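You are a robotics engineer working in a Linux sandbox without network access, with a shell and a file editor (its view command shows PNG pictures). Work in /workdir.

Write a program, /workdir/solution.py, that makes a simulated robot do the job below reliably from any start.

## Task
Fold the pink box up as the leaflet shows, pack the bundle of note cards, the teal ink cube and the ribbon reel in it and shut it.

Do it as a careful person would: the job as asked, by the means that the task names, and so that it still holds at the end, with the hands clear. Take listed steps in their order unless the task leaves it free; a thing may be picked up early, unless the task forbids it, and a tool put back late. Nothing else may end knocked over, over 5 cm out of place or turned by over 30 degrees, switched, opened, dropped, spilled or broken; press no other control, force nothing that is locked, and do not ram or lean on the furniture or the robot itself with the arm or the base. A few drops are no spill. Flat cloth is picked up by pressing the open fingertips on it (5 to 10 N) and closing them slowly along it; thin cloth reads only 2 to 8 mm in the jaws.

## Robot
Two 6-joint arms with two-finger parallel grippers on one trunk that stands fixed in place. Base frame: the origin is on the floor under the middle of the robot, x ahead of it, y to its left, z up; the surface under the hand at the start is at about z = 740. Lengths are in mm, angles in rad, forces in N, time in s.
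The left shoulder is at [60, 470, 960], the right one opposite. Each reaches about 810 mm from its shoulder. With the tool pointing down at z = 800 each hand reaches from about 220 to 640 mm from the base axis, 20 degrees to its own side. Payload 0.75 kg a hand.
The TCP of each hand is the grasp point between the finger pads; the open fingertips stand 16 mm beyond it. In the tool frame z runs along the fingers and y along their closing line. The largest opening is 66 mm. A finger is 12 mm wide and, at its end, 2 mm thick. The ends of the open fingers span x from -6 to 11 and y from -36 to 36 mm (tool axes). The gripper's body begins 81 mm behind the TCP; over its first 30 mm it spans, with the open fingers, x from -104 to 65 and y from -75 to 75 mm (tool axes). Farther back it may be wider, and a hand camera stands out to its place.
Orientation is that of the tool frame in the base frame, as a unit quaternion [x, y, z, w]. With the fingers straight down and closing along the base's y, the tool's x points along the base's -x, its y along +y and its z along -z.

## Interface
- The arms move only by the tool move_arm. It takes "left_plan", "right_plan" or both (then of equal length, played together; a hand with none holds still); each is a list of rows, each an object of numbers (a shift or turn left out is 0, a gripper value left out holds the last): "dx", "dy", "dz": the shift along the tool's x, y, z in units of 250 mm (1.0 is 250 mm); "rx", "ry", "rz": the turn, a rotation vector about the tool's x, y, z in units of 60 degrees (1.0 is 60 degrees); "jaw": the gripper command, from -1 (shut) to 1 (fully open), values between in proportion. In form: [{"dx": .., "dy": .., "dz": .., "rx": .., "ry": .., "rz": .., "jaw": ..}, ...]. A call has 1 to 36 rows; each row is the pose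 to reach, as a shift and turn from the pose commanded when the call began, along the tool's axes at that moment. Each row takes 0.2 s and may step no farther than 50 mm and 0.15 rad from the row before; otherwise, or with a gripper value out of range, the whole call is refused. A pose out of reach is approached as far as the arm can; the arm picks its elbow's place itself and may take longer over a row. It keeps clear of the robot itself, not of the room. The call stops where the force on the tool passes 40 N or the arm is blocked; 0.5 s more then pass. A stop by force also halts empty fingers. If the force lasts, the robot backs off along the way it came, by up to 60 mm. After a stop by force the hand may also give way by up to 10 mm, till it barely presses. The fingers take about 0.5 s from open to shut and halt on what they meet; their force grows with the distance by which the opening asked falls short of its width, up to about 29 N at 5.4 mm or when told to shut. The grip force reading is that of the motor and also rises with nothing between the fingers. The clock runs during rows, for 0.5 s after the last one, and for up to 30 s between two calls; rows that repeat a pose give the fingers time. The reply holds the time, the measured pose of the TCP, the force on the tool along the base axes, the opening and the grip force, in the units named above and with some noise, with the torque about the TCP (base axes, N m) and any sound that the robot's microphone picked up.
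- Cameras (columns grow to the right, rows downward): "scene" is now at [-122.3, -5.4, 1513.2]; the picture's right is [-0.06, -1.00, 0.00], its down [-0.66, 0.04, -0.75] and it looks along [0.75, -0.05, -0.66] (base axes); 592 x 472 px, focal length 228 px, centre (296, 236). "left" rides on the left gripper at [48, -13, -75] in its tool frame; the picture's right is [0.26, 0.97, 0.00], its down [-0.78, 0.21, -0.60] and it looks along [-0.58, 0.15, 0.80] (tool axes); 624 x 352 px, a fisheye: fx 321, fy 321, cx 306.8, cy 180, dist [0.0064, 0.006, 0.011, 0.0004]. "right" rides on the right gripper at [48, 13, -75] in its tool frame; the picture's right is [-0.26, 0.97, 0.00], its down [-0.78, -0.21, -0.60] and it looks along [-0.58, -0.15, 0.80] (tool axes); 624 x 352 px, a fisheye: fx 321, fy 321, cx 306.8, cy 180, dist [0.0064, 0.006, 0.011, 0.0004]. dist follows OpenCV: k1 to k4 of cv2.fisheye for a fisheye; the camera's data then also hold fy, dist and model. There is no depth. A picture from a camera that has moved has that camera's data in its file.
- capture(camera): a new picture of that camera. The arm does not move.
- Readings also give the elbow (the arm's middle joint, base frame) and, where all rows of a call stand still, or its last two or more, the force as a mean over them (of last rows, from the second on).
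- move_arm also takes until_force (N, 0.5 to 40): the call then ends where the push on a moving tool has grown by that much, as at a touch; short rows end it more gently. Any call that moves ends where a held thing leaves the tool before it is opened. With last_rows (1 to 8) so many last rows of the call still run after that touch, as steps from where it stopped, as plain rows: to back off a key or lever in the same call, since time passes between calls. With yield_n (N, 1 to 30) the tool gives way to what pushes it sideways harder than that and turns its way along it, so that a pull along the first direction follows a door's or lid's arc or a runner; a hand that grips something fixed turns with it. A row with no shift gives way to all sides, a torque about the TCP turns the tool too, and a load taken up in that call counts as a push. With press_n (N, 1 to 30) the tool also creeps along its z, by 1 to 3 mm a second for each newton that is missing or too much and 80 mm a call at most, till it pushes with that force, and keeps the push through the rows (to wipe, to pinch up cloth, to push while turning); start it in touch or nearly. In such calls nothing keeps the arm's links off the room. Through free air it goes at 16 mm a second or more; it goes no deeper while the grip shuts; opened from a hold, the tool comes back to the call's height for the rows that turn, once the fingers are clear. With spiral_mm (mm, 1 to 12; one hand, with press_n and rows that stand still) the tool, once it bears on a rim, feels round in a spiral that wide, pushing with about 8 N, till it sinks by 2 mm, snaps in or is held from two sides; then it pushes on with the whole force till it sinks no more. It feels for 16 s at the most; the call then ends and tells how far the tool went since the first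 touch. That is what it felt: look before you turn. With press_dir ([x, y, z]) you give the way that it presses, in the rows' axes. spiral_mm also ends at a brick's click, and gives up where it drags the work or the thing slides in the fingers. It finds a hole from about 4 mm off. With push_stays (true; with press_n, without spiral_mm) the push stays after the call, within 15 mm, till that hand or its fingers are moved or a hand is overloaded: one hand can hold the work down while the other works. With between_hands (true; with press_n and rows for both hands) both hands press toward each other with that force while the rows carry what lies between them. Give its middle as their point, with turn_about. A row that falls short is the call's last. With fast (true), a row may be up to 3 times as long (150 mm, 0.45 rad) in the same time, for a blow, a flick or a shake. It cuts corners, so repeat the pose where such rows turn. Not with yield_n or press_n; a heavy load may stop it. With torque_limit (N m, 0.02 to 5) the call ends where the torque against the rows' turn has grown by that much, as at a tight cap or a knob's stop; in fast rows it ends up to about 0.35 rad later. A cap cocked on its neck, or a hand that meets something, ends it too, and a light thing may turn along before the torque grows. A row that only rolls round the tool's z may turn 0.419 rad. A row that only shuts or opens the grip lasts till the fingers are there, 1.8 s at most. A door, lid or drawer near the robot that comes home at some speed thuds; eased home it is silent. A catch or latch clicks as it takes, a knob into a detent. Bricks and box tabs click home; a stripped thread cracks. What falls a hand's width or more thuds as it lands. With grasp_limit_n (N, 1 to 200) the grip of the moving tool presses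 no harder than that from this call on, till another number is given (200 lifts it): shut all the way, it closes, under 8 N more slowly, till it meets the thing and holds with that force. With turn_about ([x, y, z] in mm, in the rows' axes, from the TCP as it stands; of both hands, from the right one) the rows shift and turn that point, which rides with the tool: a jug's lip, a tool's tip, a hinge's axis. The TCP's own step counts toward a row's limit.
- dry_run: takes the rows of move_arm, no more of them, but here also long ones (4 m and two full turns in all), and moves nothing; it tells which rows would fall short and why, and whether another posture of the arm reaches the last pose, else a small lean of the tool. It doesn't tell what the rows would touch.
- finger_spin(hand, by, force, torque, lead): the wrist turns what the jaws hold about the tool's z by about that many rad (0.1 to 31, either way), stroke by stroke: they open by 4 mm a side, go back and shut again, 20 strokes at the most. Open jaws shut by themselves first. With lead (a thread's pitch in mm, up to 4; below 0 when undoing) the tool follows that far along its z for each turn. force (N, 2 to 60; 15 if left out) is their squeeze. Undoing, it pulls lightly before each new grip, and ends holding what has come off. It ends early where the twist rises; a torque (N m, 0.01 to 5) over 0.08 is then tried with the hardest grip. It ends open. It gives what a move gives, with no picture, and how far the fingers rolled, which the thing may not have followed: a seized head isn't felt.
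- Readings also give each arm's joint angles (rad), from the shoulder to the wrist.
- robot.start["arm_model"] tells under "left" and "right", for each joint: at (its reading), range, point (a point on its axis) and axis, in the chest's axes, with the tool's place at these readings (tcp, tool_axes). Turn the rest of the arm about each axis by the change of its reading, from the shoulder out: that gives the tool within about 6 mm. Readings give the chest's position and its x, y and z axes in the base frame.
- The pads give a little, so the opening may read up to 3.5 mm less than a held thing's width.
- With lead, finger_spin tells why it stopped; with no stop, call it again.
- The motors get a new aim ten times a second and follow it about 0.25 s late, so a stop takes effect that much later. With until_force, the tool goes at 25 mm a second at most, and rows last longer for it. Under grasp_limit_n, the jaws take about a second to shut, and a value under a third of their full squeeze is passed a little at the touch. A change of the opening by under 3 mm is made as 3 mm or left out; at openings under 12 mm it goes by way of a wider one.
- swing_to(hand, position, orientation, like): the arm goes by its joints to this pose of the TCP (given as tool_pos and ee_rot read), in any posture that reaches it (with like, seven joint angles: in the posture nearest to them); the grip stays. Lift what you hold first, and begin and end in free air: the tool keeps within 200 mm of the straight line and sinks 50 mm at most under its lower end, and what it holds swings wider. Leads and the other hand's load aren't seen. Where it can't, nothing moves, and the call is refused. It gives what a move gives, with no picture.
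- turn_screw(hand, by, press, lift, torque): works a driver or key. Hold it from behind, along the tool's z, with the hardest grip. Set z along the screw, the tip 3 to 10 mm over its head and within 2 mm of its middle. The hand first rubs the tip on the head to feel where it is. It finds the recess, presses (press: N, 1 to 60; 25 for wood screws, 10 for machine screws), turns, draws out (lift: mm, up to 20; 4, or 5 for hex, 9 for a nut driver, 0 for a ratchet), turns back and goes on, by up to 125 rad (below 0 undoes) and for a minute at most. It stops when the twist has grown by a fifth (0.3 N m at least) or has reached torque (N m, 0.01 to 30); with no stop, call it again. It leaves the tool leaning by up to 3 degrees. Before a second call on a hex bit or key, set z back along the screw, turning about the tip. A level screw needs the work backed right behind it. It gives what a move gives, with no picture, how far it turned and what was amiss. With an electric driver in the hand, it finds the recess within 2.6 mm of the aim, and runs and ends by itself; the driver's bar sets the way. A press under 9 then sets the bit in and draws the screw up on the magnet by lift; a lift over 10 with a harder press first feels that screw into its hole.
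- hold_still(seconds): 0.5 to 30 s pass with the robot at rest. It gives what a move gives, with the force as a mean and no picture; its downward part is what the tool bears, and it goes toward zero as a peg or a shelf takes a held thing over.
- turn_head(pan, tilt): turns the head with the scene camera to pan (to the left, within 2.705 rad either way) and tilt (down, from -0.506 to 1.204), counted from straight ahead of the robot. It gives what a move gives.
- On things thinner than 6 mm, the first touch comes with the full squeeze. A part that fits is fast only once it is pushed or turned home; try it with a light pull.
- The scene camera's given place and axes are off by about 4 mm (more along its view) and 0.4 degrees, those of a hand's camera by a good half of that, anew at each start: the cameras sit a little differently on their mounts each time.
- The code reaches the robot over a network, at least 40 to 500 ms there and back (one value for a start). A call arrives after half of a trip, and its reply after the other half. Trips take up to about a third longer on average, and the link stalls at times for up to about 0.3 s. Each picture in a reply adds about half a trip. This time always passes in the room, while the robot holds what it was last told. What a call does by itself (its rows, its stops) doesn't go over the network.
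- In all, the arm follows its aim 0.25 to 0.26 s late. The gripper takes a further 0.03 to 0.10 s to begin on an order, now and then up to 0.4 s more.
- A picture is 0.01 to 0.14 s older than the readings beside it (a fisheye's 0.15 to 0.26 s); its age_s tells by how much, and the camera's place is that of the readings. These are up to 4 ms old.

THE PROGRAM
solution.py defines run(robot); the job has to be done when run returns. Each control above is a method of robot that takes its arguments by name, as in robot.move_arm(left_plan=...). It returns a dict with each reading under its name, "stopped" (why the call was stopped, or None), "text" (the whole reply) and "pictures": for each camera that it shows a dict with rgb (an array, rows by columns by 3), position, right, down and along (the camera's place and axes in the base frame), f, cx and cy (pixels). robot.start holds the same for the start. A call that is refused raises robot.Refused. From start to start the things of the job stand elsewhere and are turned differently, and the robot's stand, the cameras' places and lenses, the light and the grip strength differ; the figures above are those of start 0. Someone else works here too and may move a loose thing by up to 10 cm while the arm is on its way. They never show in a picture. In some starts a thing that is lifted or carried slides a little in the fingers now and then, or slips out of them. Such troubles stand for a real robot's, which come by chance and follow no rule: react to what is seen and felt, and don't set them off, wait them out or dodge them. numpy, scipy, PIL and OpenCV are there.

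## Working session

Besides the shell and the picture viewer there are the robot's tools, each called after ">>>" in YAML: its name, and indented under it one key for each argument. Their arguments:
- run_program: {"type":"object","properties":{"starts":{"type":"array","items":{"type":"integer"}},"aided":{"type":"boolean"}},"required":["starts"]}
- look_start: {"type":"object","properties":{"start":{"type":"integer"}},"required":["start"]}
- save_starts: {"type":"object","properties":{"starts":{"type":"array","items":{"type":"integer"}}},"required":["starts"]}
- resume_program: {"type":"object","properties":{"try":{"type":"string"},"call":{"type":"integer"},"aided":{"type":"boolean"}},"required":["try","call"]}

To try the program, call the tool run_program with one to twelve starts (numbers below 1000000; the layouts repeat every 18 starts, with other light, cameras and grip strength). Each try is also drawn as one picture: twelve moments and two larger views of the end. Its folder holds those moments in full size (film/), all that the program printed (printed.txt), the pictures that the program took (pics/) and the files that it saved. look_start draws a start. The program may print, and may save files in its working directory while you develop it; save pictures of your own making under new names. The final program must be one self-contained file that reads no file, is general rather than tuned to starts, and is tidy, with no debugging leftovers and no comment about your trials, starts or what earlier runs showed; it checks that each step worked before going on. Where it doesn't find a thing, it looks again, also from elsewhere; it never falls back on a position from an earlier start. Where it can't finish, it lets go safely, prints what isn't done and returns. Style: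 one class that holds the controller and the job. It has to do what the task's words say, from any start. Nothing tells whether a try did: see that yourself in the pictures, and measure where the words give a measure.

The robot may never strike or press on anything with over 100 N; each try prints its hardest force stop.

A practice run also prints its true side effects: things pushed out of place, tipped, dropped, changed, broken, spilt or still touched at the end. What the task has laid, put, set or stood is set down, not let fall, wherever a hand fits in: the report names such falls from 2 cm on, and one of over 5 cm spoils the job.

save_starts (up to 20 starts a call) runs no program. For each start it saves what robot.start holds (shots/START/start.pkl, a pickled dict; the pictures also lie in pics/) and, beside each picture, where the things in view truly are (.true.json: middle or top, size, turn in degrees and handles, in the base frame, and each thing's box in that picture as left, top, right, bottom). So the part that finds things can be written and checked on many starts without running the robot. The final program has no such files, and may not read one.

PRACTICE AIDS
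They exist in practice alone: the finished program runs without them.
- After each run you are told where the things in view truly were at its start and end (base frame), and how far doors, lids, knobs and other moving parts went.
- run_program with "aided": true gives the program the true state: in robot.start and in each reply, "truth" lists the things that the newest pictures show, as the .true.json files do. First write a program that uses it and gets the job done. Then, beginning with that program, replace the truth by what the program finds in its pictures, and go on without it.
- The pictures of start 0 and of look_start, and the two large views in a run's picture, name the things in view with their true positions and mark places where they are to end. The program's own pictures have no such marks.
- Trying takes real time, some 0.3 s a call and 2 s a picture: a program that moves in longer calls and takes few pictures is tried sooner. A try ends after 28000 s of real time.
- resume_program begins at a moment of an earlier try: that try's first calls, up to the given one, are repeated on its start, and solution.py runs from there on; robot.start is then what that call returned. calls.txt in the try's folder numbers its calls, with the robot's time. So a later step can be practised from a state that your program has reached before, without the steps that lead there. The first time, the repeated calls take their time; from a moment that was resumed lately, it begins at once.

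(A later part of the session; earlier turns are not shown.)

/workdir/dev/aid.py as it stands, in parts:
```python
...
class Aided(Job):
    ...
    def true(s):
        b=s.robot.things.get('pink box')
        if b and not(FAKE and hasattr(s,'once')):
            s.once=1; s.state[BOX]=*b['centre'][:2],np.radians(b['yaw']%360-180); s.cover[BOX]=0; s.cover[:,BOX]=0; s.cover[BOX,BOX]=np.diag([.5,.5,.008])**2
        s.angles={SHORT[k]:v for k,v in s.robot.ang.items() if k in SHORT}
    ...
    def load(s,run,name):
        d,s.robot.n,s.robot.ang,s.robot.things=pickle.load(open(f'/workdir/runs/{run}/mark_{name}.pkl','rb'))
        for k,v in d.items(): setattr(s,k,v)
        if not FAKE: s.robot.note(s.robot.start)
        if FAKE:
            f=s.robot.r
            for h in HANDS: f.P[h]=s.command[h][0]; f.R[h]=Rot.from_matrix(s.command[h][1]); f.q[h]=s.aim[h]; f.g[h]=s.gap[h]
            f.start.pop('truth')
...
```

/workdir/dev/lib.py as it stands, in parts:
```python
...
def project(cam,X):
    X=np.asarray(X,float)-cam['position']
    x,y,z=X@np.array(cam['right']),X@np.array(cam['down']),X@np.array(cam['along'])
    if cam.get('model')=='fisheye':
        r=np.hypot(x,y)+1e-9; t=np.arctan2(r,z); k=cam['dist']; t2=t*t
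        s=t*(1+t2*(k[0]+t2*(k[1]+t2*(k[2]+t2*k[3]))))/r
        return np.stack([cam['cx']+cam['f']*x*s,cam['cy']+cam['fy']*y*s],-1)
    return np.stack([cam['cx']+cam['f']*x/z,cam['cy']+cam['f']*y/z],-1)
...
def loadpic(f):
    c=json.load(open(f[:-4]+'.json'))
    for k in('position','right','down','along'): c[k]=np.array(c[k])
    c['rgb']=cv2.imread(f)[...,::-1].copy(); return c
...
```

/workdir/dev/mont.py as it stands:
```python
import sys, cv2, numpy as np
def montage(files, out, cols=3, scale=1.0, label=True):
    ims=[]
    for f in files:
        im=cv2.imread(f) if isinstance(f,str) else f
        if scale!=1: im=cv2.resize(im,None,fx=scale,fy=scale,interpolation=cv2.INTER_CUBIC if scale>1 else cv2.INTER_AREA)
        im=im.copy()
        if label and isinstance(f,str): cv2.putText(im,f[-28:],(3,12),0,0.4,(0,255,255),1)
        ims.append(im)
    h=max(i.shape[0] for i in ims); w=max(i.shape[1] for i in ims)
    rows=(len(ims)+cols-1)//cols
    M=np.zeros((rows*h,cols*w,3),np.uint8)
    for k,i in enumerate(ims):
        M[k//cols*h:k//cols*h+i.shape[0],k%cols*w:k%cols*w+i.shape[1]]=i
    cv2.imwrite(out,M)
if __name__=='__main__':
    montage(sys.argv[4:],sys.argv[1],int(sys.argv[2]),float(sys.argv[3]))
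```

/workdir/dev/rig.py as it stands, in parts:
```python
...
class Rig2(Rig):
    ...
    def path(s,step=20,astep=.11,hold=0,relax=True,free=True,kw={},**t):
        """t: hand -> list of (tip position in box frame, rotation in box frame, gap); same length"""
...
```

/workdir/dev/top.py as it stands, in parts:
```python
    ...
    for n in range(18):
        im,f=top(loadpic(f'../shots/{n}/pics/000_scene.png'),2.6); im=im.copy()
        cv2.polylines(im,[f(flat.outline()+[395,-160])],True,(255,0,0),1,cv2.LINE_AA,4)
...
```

View /workdir/dev/v/a.png

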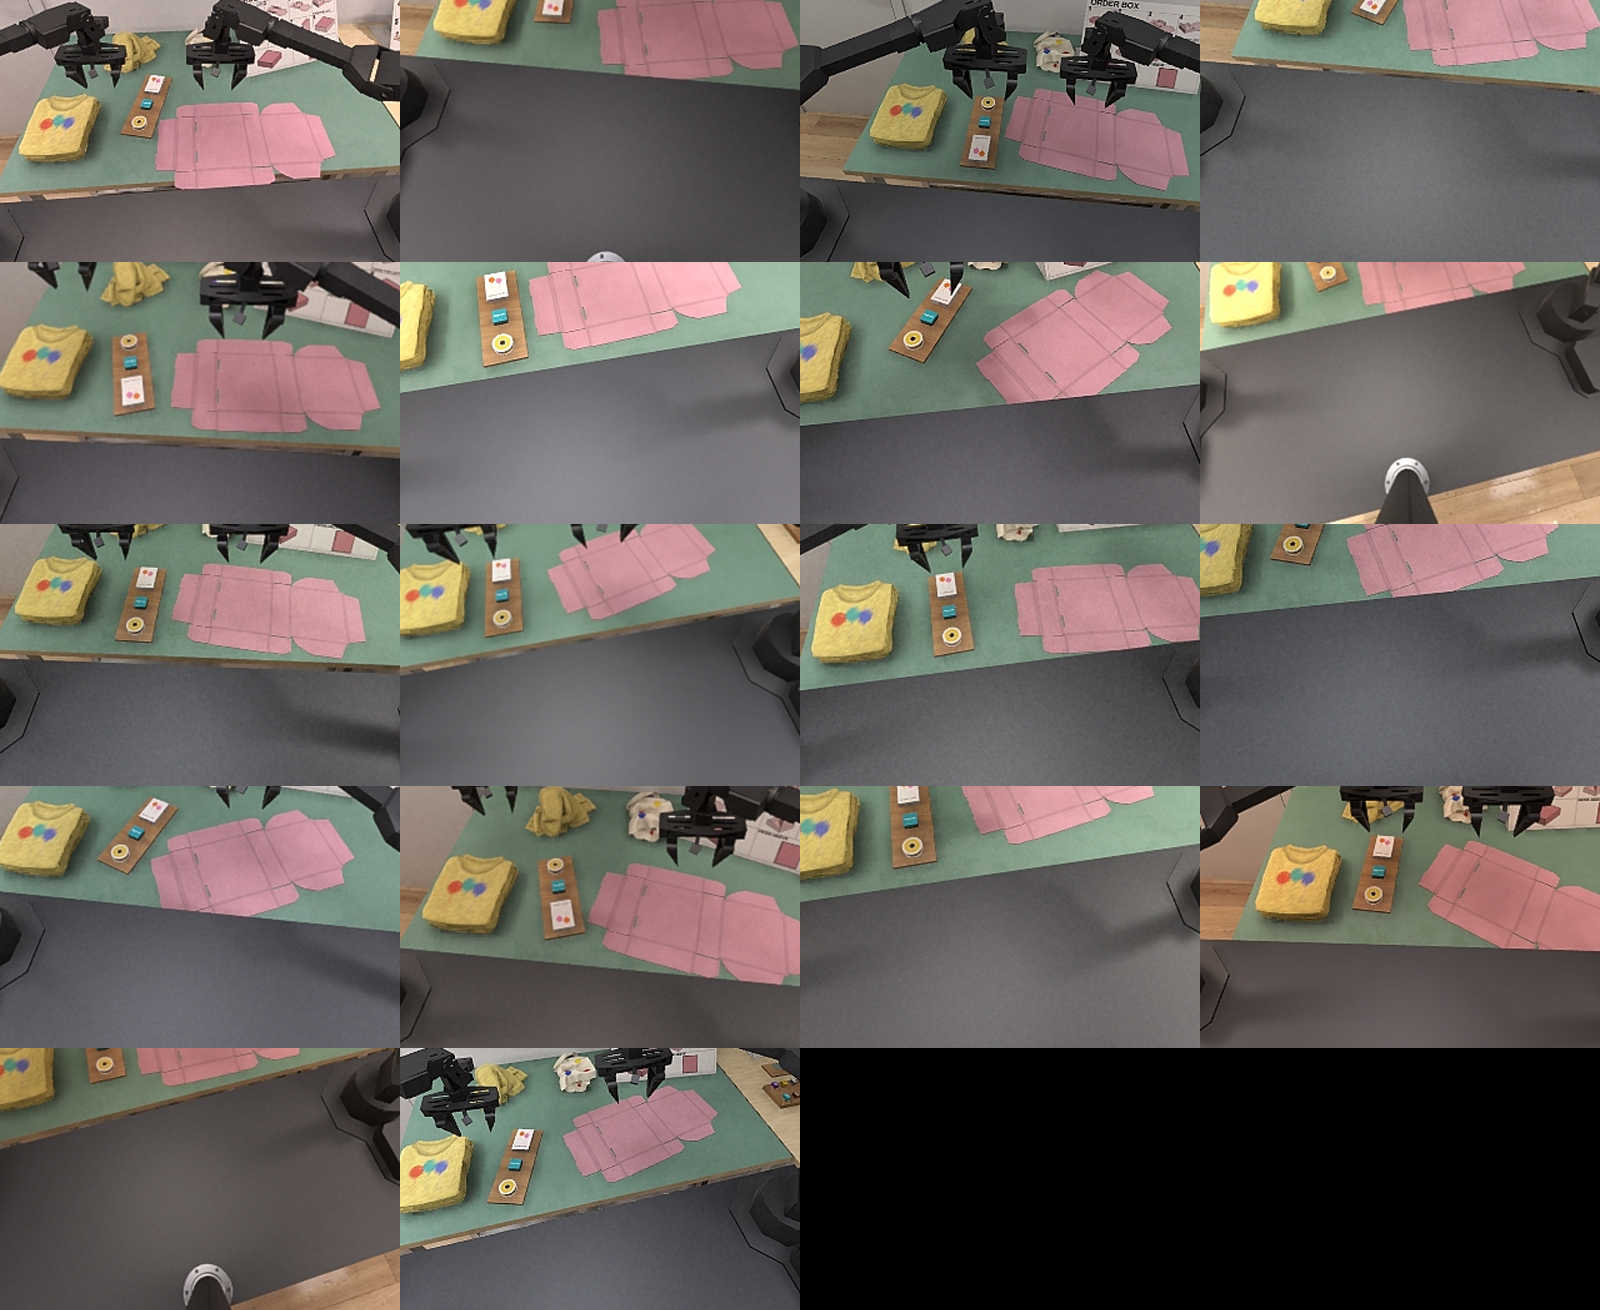

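```bash
cd /workdir && ls runs/077_start5 runs/077_start5/pics && cat > /tmp/g.py <<'E'
import sys; sys.path.insert(0,'/workdir/dev')
from lib import *
import mont
ims=[]
for n in range(18):
    T={}
    for c in ('left','right','scene'):
        T.update({t['name']:t for t in json.load(open(f'shots/{n}/pics/000_{c}.true.json'))['things']})
    c=np.mean([T[k]['centre'] for k in ('bundle of note cards','ribbon reel')],0)
    X,Y=np.meshgrid(np.arange(c[0]+150,c[0]-150,-1.),np.arange(c[1]+85,c[1]-85,-1.),indexing='ij')
    row=[]
    for name in ('scene','left'):
        cam=loadpic(f'shots/{n}/pics/000_{name}.png')
        uv=project(cam,np.stack([X,Y,0*X+765],-1)).astype(np.float32)
        row.append(cv2.remap(cam['rgb'][...,::-1],uv[...,0],uv[...,1],cv2.INTER_CUBIC))
    ims.append(np.hstack(row))
mont.montage(ims,'dev/v/a.png',5)
E
python3 /tmp/g.py
```

```text
runs/077_start5:
calls.txt
film
film.png
mark_fork.pkl
pics
printed.txt
solution.py

runs/077_start5/pics:
380_scene.json
380_scene.png
409_scene.json
409_scene.png
```

View /workdir/dev/v/a.png

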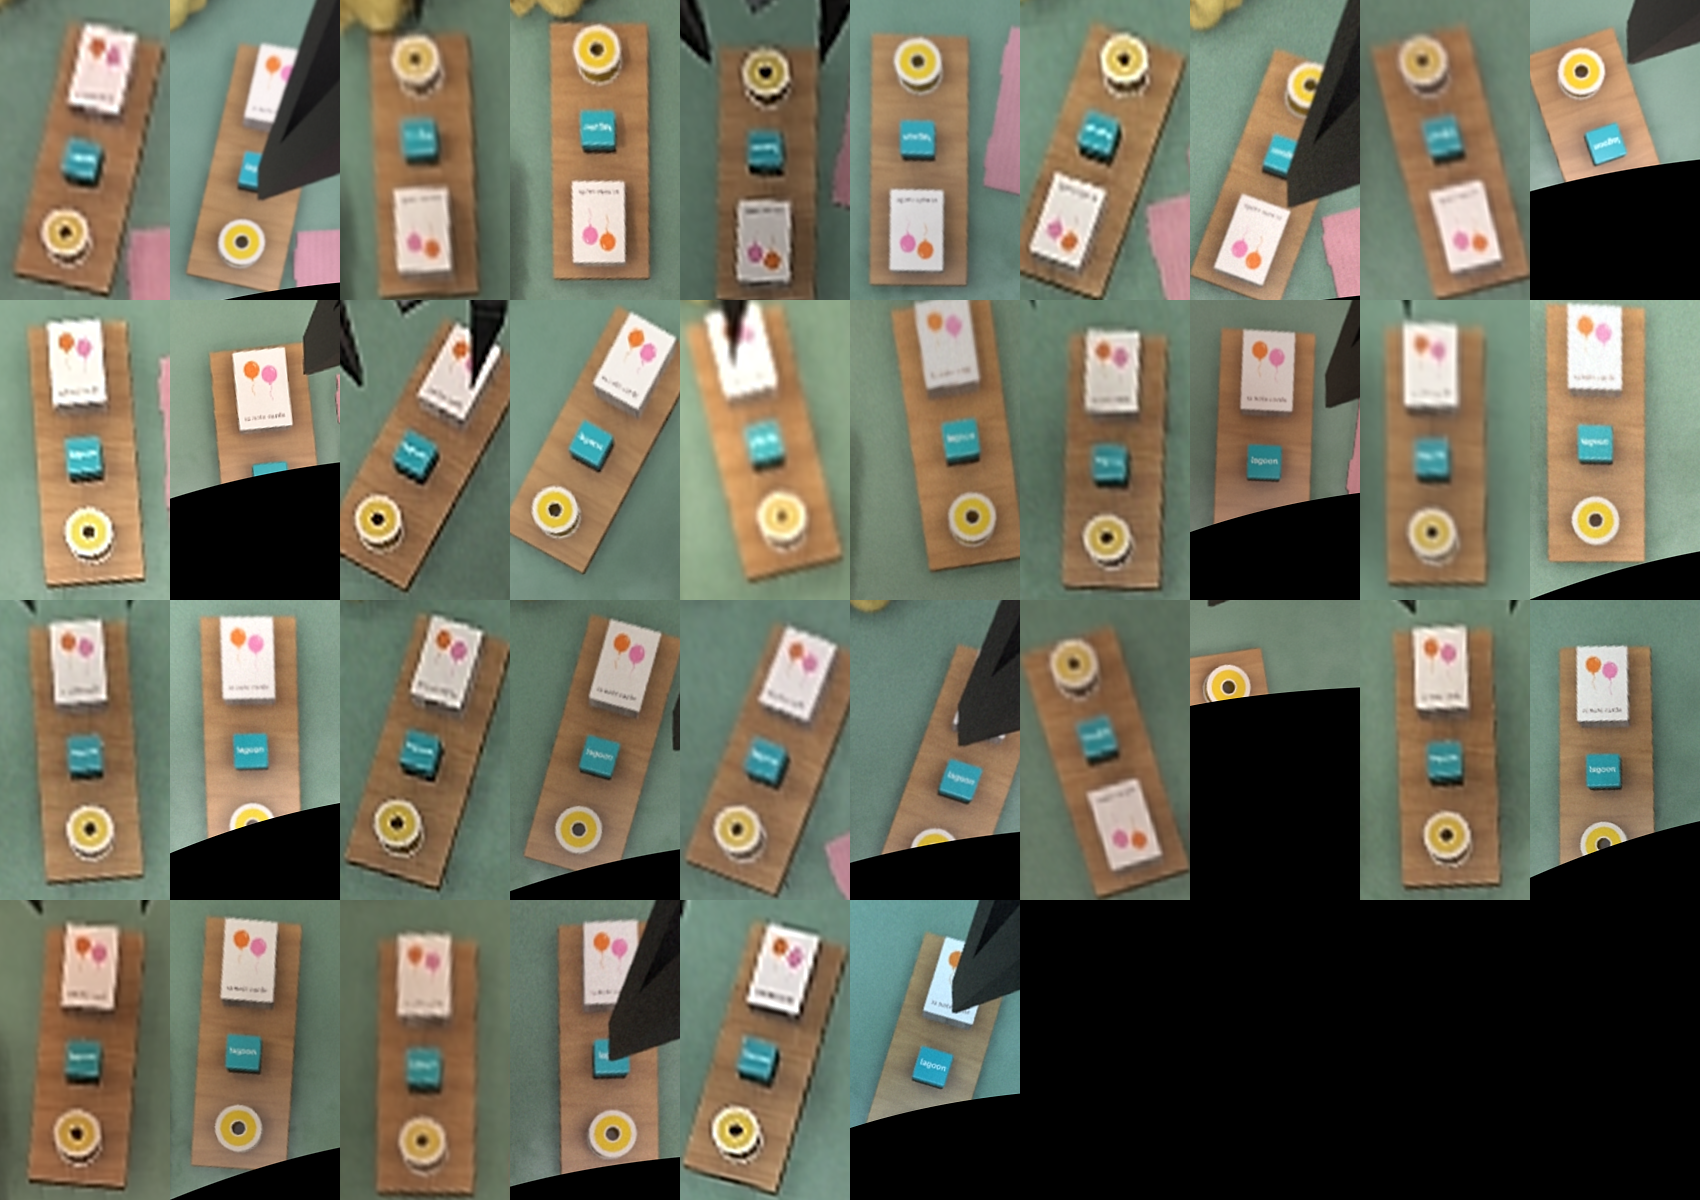

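```bash
cd /workdir && cat > /tmp/g.py <<'E'
import sys; sys.path.insert(0,'/workdir/dev')
from lib import *
import mont, core
ims=[]
for n in range(18):
    cam=loadpic(f'shots/{n}/pics/000_scene.png')
    X,Y=np.meshgrid(np.arange(760,170,-3.),np.arange(480,-680,-3.),indexing='ij')
    uv=project(cam,np.stack([X,Y,0*X+740],-1)).astype(np.float32)
    im=cv2.remap(cam['rgb'][...,::-1],uv[...,0],uv[...,1],cv2.INTER_LINEAR)
    for (x,y),c in (((405,-185),(255,0,0)),((350,-90),(0,0,255))):
        for name,p in core.PANELS.items():
            if c[0]==0 and name not in ('floor','flap'): continue
            pts=np.array(p[3])+(x,y); cv2.polylines(im,[np.round(np.c_[(480-pts[:,1])/3,(760-pts[:,0])/3]).astype(np.int32)],True,c,1)
    cv2.putText(im,str(n),(3,15),0,.5,(0,255,255),1); ims.append(im)
    out=[]
    for c in ('scene','left','right'):
        rgb=loadpic(f'shots/{n}/pics/000_{c}.png')['rgb'].astype(np.float32); r,g,b=cv2.split(cv2.GaussianBlur(rgb,(0,0),1)); L=r+g+b+1; t=((r+b-2*g)/L)[L>.5*np.percentile(L,80)]
        out.append(f'{np.median(t[t<-.04]):.3f} {np.median(t[t>.07]) if (t>.07).sum()>500 else 0:.3f}')
    print(n,' | '.join(out))
mont.montage(ims,'dev/v/a.png',4)
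E
python3 /tmp/g.py
```

```text
0 -0.086 0.146 | -0.098 0.133 | -0.090 0.131
1 -0.114 0.142 | -0.105 0.141 | -0.099 0.143
2 -0.115 0.136 | -0.113 0.127 | -0.113 0.119
3 -0.112 0.120 | -0.105 0.128 | -0.108 0.118
4 -0.102 0.142 | -0.096 0.137 | -0.092 0.139
5 -0.102 0.121 | -0.103 0.130 | -0.100 0.125
6 -0.104 0.134 | -0.112 0.121 | -0.111 0.121
7 -0.120 0.125 | -0.105 0.131 | -0.103 0.130
8 -0.110 0.118 | -0.089 0.141 | -0.096 0.122
9 -0.116 0.122 | -0.106 0.113 | -0.107 0.122
10 -0.117 0.123 | -0.101 0.125 | -0.106 0.129
11 -0.115 0.121 | -0.115 0.126 | -0.098 0.133
12 -0.100 0.136 | -0.105 0.137 | -0.084 0.144
13 -0.098 0.139 | -0.098 0.195 | -0.102 0.123
14 -0.108 0.117 | -0.122 0.110 | -0.102 0.124
15 -0.104 0.153 | -0.113 0.130 | -0.111 0.132
16 -0.110 0.139 | -0.096 0.143 | -0.104 0.133
17 -0.110 0.131 | -0.133 0.094 | -0.104 0.129
```

View /workdir/dev/v/a.png

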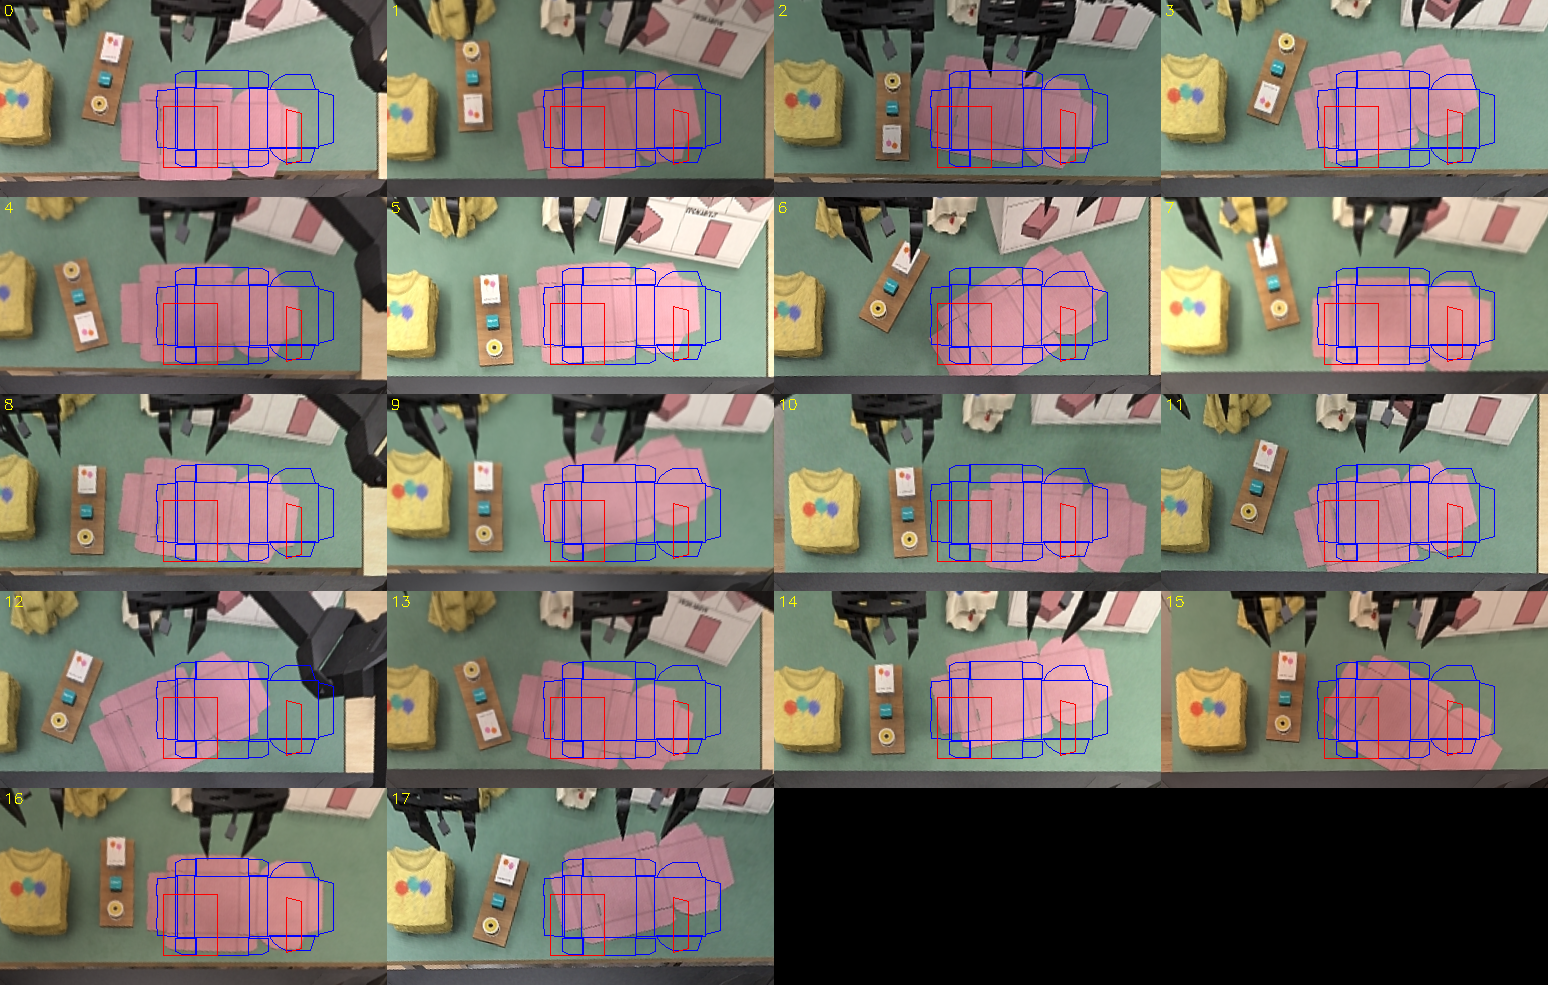

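```bash
cd /workdir && grep -h " g[0-9]" runs/054_start5/printed.txt runs/075_start5/printed.txt | cut -c1-150 | head -30; grep -h "" runs/068_start5/printed.txt | cut -c1-170 | head -20; grep -h "" runs/053_start5/printed.txt | cut -c1-190 | head -40;  grep -h "" runs/077_start5/printed.txt | cut -c1-170
```

```text
[land l -0.9]     | r 72 -48 27 e -1 -3 1 F -5 -4 -1 g3.1 | 408 -178 742 -2  rs=87 rfe=-12 rbe=-12 lfe=-10 lbe=146 ls=83
    | r -73 -47 26 e 0 -1 -1 F 3 1 -2 g2.7 | 409 -178 741 -2  rbe=147
[land l -0.7]     | r 71 50 28 e -2 5 2 F -4 -0 -2 g2.7 | 410 -176 742 -2  lfe=146 ls=87
[land l -2.0]     | r -72 48 28 e 1 3 2 F 4 6 -2 g3.4 | 415 -178 742 -1  rs=86 rfe=146 fw=-1
[land r -0.4] [land l -0.5]   up | l -10 186 36 e 0 0 1 F -2 9 -8 g66.0 | 415 -181 741 0  iw=8 wt=8 fw=10
[land l -0.5]   up | l -10 89 89 e -0 -1 -3 F -18 25 -0 g66.0 | 415 -184 741 -1  
at | r 122 -206 115 e -0 -1 0 F 1 -0 -2 g39.4 | 353 -90 741 -1  
    | r 88 -178 137 e 1 1 0 F -0 2 -3 g2.4 | 353 -90 741 -1  l=28 bw=22 llw=87
    | r 65 -184 132 e 0 1 0 F 5 2 -0 g2.0 | 353 -90 742 -1  llw=128
    | r 56 -196 124 e 1 -1 -0 F 0 -1 -2 g2.4 | 353 -90 741 -1  l=27 lf=-24 llw=152
at | r -121 -209 113 e 1 -0 2 F 1 0 2 g40.1 | 353 -90 741 -1  
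    | r -88 -183 134 e -0 -0 -1 F -0 1 -2 g2.0 | 353 -90 741 -1  l=32 bw=18 rlw=88
    | r -66 -188 129 e -1 0 -1 F -1 1 -3 g2.0 | 353 -90 741 -1  rlw=128
    | r -57 -198 120 e -1 -0 -1 F -5 -3 -2 g2.4 | 353 -90 741 -1  bw=16 lf=-21 rlw=152
flap | r -0 -253 102 e -0 1 0 F -2 -3 1 g2.4 | 354 -90 741 0  l=21 bw=9 lf=100
  push | r 1 -103 180 e 1 -1 -0 F 0 -0 -2 g66.0 | 354 -90 742 0 t1 l=49 bw=48
  push | r 9 -46 157 e 9 -5 23 F -7 -19 20 g66.0 | 358 -86 741 2  iw=95 wt=84 rfe=91 lfe=91 l=64 bw=56 rlw=89
[[-1.2  8.7  4.7  2.2 -5.9 -6.3]
 [-2.5  9.   1.1  8.8 -6.9 -6.7]]
low | l -36 51 10 e -1 -1 0 F -2 1 5 g36.7 | 353 -94 741 -1  iw=57 wt=97 rs=90 rfe=90 fw=89 rbe=86 lfe=90 lbe=86 ls=90
        jerr [ 1. -1.  2.  2. -3. -3.] cmd-meas [-3. 11.  5. -1. -4.  0.] gf 1.0
closed | l -36 69 10 e -1 -1 -3 F -3 6 3 g15.0 | 352 -94 741 -1  iw=102 wt=71 ls=89
        jerr [ 3.  8. -5.  0.  0.  2.] cmd-meas [ -2.  -1.  -1.  -1.  -4. -12.] gf 5.6
clamp | l -36 78 11 e -1 -0 -4 F 7 -20 -10 g8.8 | 352 -94 742 -1  iw=109 fw=90
        jerr [  2.  14. -13.   3.  10.  -4.] cmd-meas [ -5. -52.  18.  -0. -19.  -3.] gf 16.1
  push | l -36 79 11 e -1 -1 -2 F -6 13 5 g9.9 | 352 -94 741 -1  iw=106 wt=75
        jerr [ 2.  4.  1.  1. -4.  2.] cmd-meas [ -2.   8.  -3.   4.   0. -12.] gf 9.3
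  push | l -36 78 10 e -1 -1 1 F 2 -7 13 g9.5 | 352 -94 741 -1  iw=102 wt=78
        jerr [ 1. -3.  2.  6. -3. -5.] cmd-meas [-3. 21.  4.  8. -7.  2.] gf 9.5
  !! 248 heard: click, click
  push | l -36 78 6 e -1 -1 -0 F 3 -5 14 g9.9 | 352 -94 741 -1  iw=101 wt=80
        jerr [ 1. -2.  3.  6. -6.  5.] cmd-meas [-2. 26.  6. 16. -4. -8.] gf 8.3
seated | l -35 80 78 e 0 -1 -2 F 5 -12 0 g23.8 | 352 -94 741 -1  iw=100
        jerr [-1.  8. -9.  2.  3. -4.] cmd-meas [ -1. -24.   8.   2.  -9.  -3.] gf 0.0
press | l -30 77 57 e 0 1 1 F 2 -2 12 g0.0 | 352 -94 741 -1  
        jerr [ 1. -6.  8. -6. -4.  5.] cmd-meas [-1. 18.  4.  6. -8. -4.] gf 22.6
press | l -30 77 57 e 0 1 1 F 3 -5 16 g0.0 | 352 -94 741 -1  iw=98 wt=81
[land l -0.4]   over | r 63 -39 32 e 0 1 1 F 16 7 -4 g66.0 | 407 -178 741 -2  rs=81 ls=135
  over | r 62 -39 30 e 1 1 2 F 10 4 2 g66.0 | 407 -178 741 -2  rs=81 lfe=-5 lbe=-5 ls=137
  over | r 61 -39 30 e 3 1 4 F 10 3 9 g66.0 | 407 -178 741 -2  rs=81 lfe=-8 lbe=-8 ls=138
  over | r 60 -39 27 e 4 1 4 F 3 -1 12 g66.0 | 407 -177 741 -2  rs=81 lfe=-14 lbe=-14 ls=142
  over | r 60 -39 26 e 5 1 7 F 9 2 14 g66.0 | 407 -177 741 -2  rs=81 lfe=-18 lbe=-18 ls=143
held | r 58 -39 25 e 3 1 5 F 5 0 14 g66.0 | 407 -177 741 -2  rs=81 lfe=-26 lbe=-26 ls=146
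side | 406 -177 741 -2  rs=81 lfe=-10 lbe=-10 ls=86
[land r -0.3]   over | l -66 71 29 e -3 3 -2 F -18 19 8 g66.0 | 407 -178 741 -2  rs=137 rfe=-5 rbe=-5 lfe=-10 lbe=-10 ls=86
  over | l -64 71 28 e -4 3 -0 F -19 20 10 g66.0 | 408 -179 741 -2  rs=140 rfe=-10 rbe=-10 lfe=-10 lbe=-10 ls=86
  over | l -63 70 27 e -5 2 1 F -19 20 11 g66.0 | 408 -179 741 -2  rs=142 rfe=-15 rbe=-15 lfe=-10 lbe=-10 ls=86
  over | l -61 69 26 e -5 1 3 F -19 21 12 g66.0 | 409 -181 741 -2  rs=144 rfe=-20 rbe=-20 lfe=-10 lbe=-10 ls=86
  over | l -60 68 25 e -5 0 6 F -12 13 14 g66.0 | 410 -181 741 -2  rs=146 rfe=-25 rbe=-25 lfe=-10 lbe=-10 ls=86
held | l -59 68 24 e -5 -0 5 F -10 10 14 g66.0 | 410 -181 741 -2  rs=147 rfe=-28 rbe=-28 lfe=-10 lbe=-10 ls=86
side | 410 -181 741 -2  rs=87 rfe=-12 rbe=-12 lfe=-10 lbe=-10 ls=86
MARK sides 138
  lid up | r 0 -112 176 e 0 -2 -0 F 2 -1 -1 g0.0 | 354 -90 742 0  iw=96 wt=83 rs=89 rfe=90 fw=90 rbe=87 lfe=90 l=49 bw=45 lf=58 rlw=90 llw=89 lbe=86 ls=89
  low | r 0 -112 44 e 0 -4 2 F -3 -10 3 g0.0 | 354 -89 741 0  fw=90 lfe=91 l=31 bw=55
  wall up | r 0 -85 40 e 0 1 -2 F -3 -5 5 g0.0 | 355 -88 741 1  rbe=89 bw=85 lbe=89
  over | r -2 -84 59 e -2 1 1 F 9 4 -10 g17.3 | 355 -88 741 1  
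  over | r -3 -80 68 e -3 -1 -1 F -2 -2 -9 g33.0 | 355 -88 741 1  l=33
  over | r 0 -66 80 e 0 0 1 F -1 -2 -8 g46.9 | 355 -88 741 1  l=36 bw=89
  over | r 1 -50 87 e 1 1 1 F -5 -5 -2 g57.5 | 355 -88 741 1  l=44 bw=90
  fork | r 0 -39 88 e 0 -0 1 F -1 -4 -8 g64.3 | 355 -88 741 1  l=51
MARK fork 327
  above | l 0 39 181 e 0 0 2 F -9 20 -8 g66.0 | 355 -83 741 1  l=47
  sweep | l 0 54 160 e 0 -1 -1 F 7 -13 3 g66.0 | 356 -82 741 1  
  sweep | l 0 68 138 e 0 0 -0 F -2 4 -2 g66.0 | 356 -84 741 1  l=56
  sweep | l 1 74 119 e 1 -1 3 F -2 6 -1 g66.0 | 357 -88 741 1  fw=90 l=63
  sweep | l 1 75 98 e 1 2 -1 F -1 6 -0 g66.0 | 357 -89 741 1  lfe=90 l=70 lf=75
  sweep | l 2 71 90 e 2 2 -1 F 1 2 0 g66.0 | 358 -89 741 0  l=73 bw=88 lf=90
  sweep | l 2 69 86 e 2 4 -1 F -6 16 -2 g66.0 | 358 -89 741 0  l=76 bw=88 lf=99
  down | l 2 69 71 e 2 3 -1 F -4 13 0 g66.0 | 359 -89 741 1  l=82 lf=102
  down | l 2 69 59 e 2 3 -2 F -1 9 -1 g66.0 | 358 -90 742 1  l=86 lf=106
  flat | l -5 95 59 e -5 -5 0 F 1 -2 5 g66.0 | 354 -73 741 1  l=90 lf=89
  press | l -4 102 59 e -4 -8 5 F 6 -20 10 g65.3 | 355 -69 747 1 t4 l=92 lf=87
shut | 353 -67 741 1  
end | 353 -67 741 1  
```

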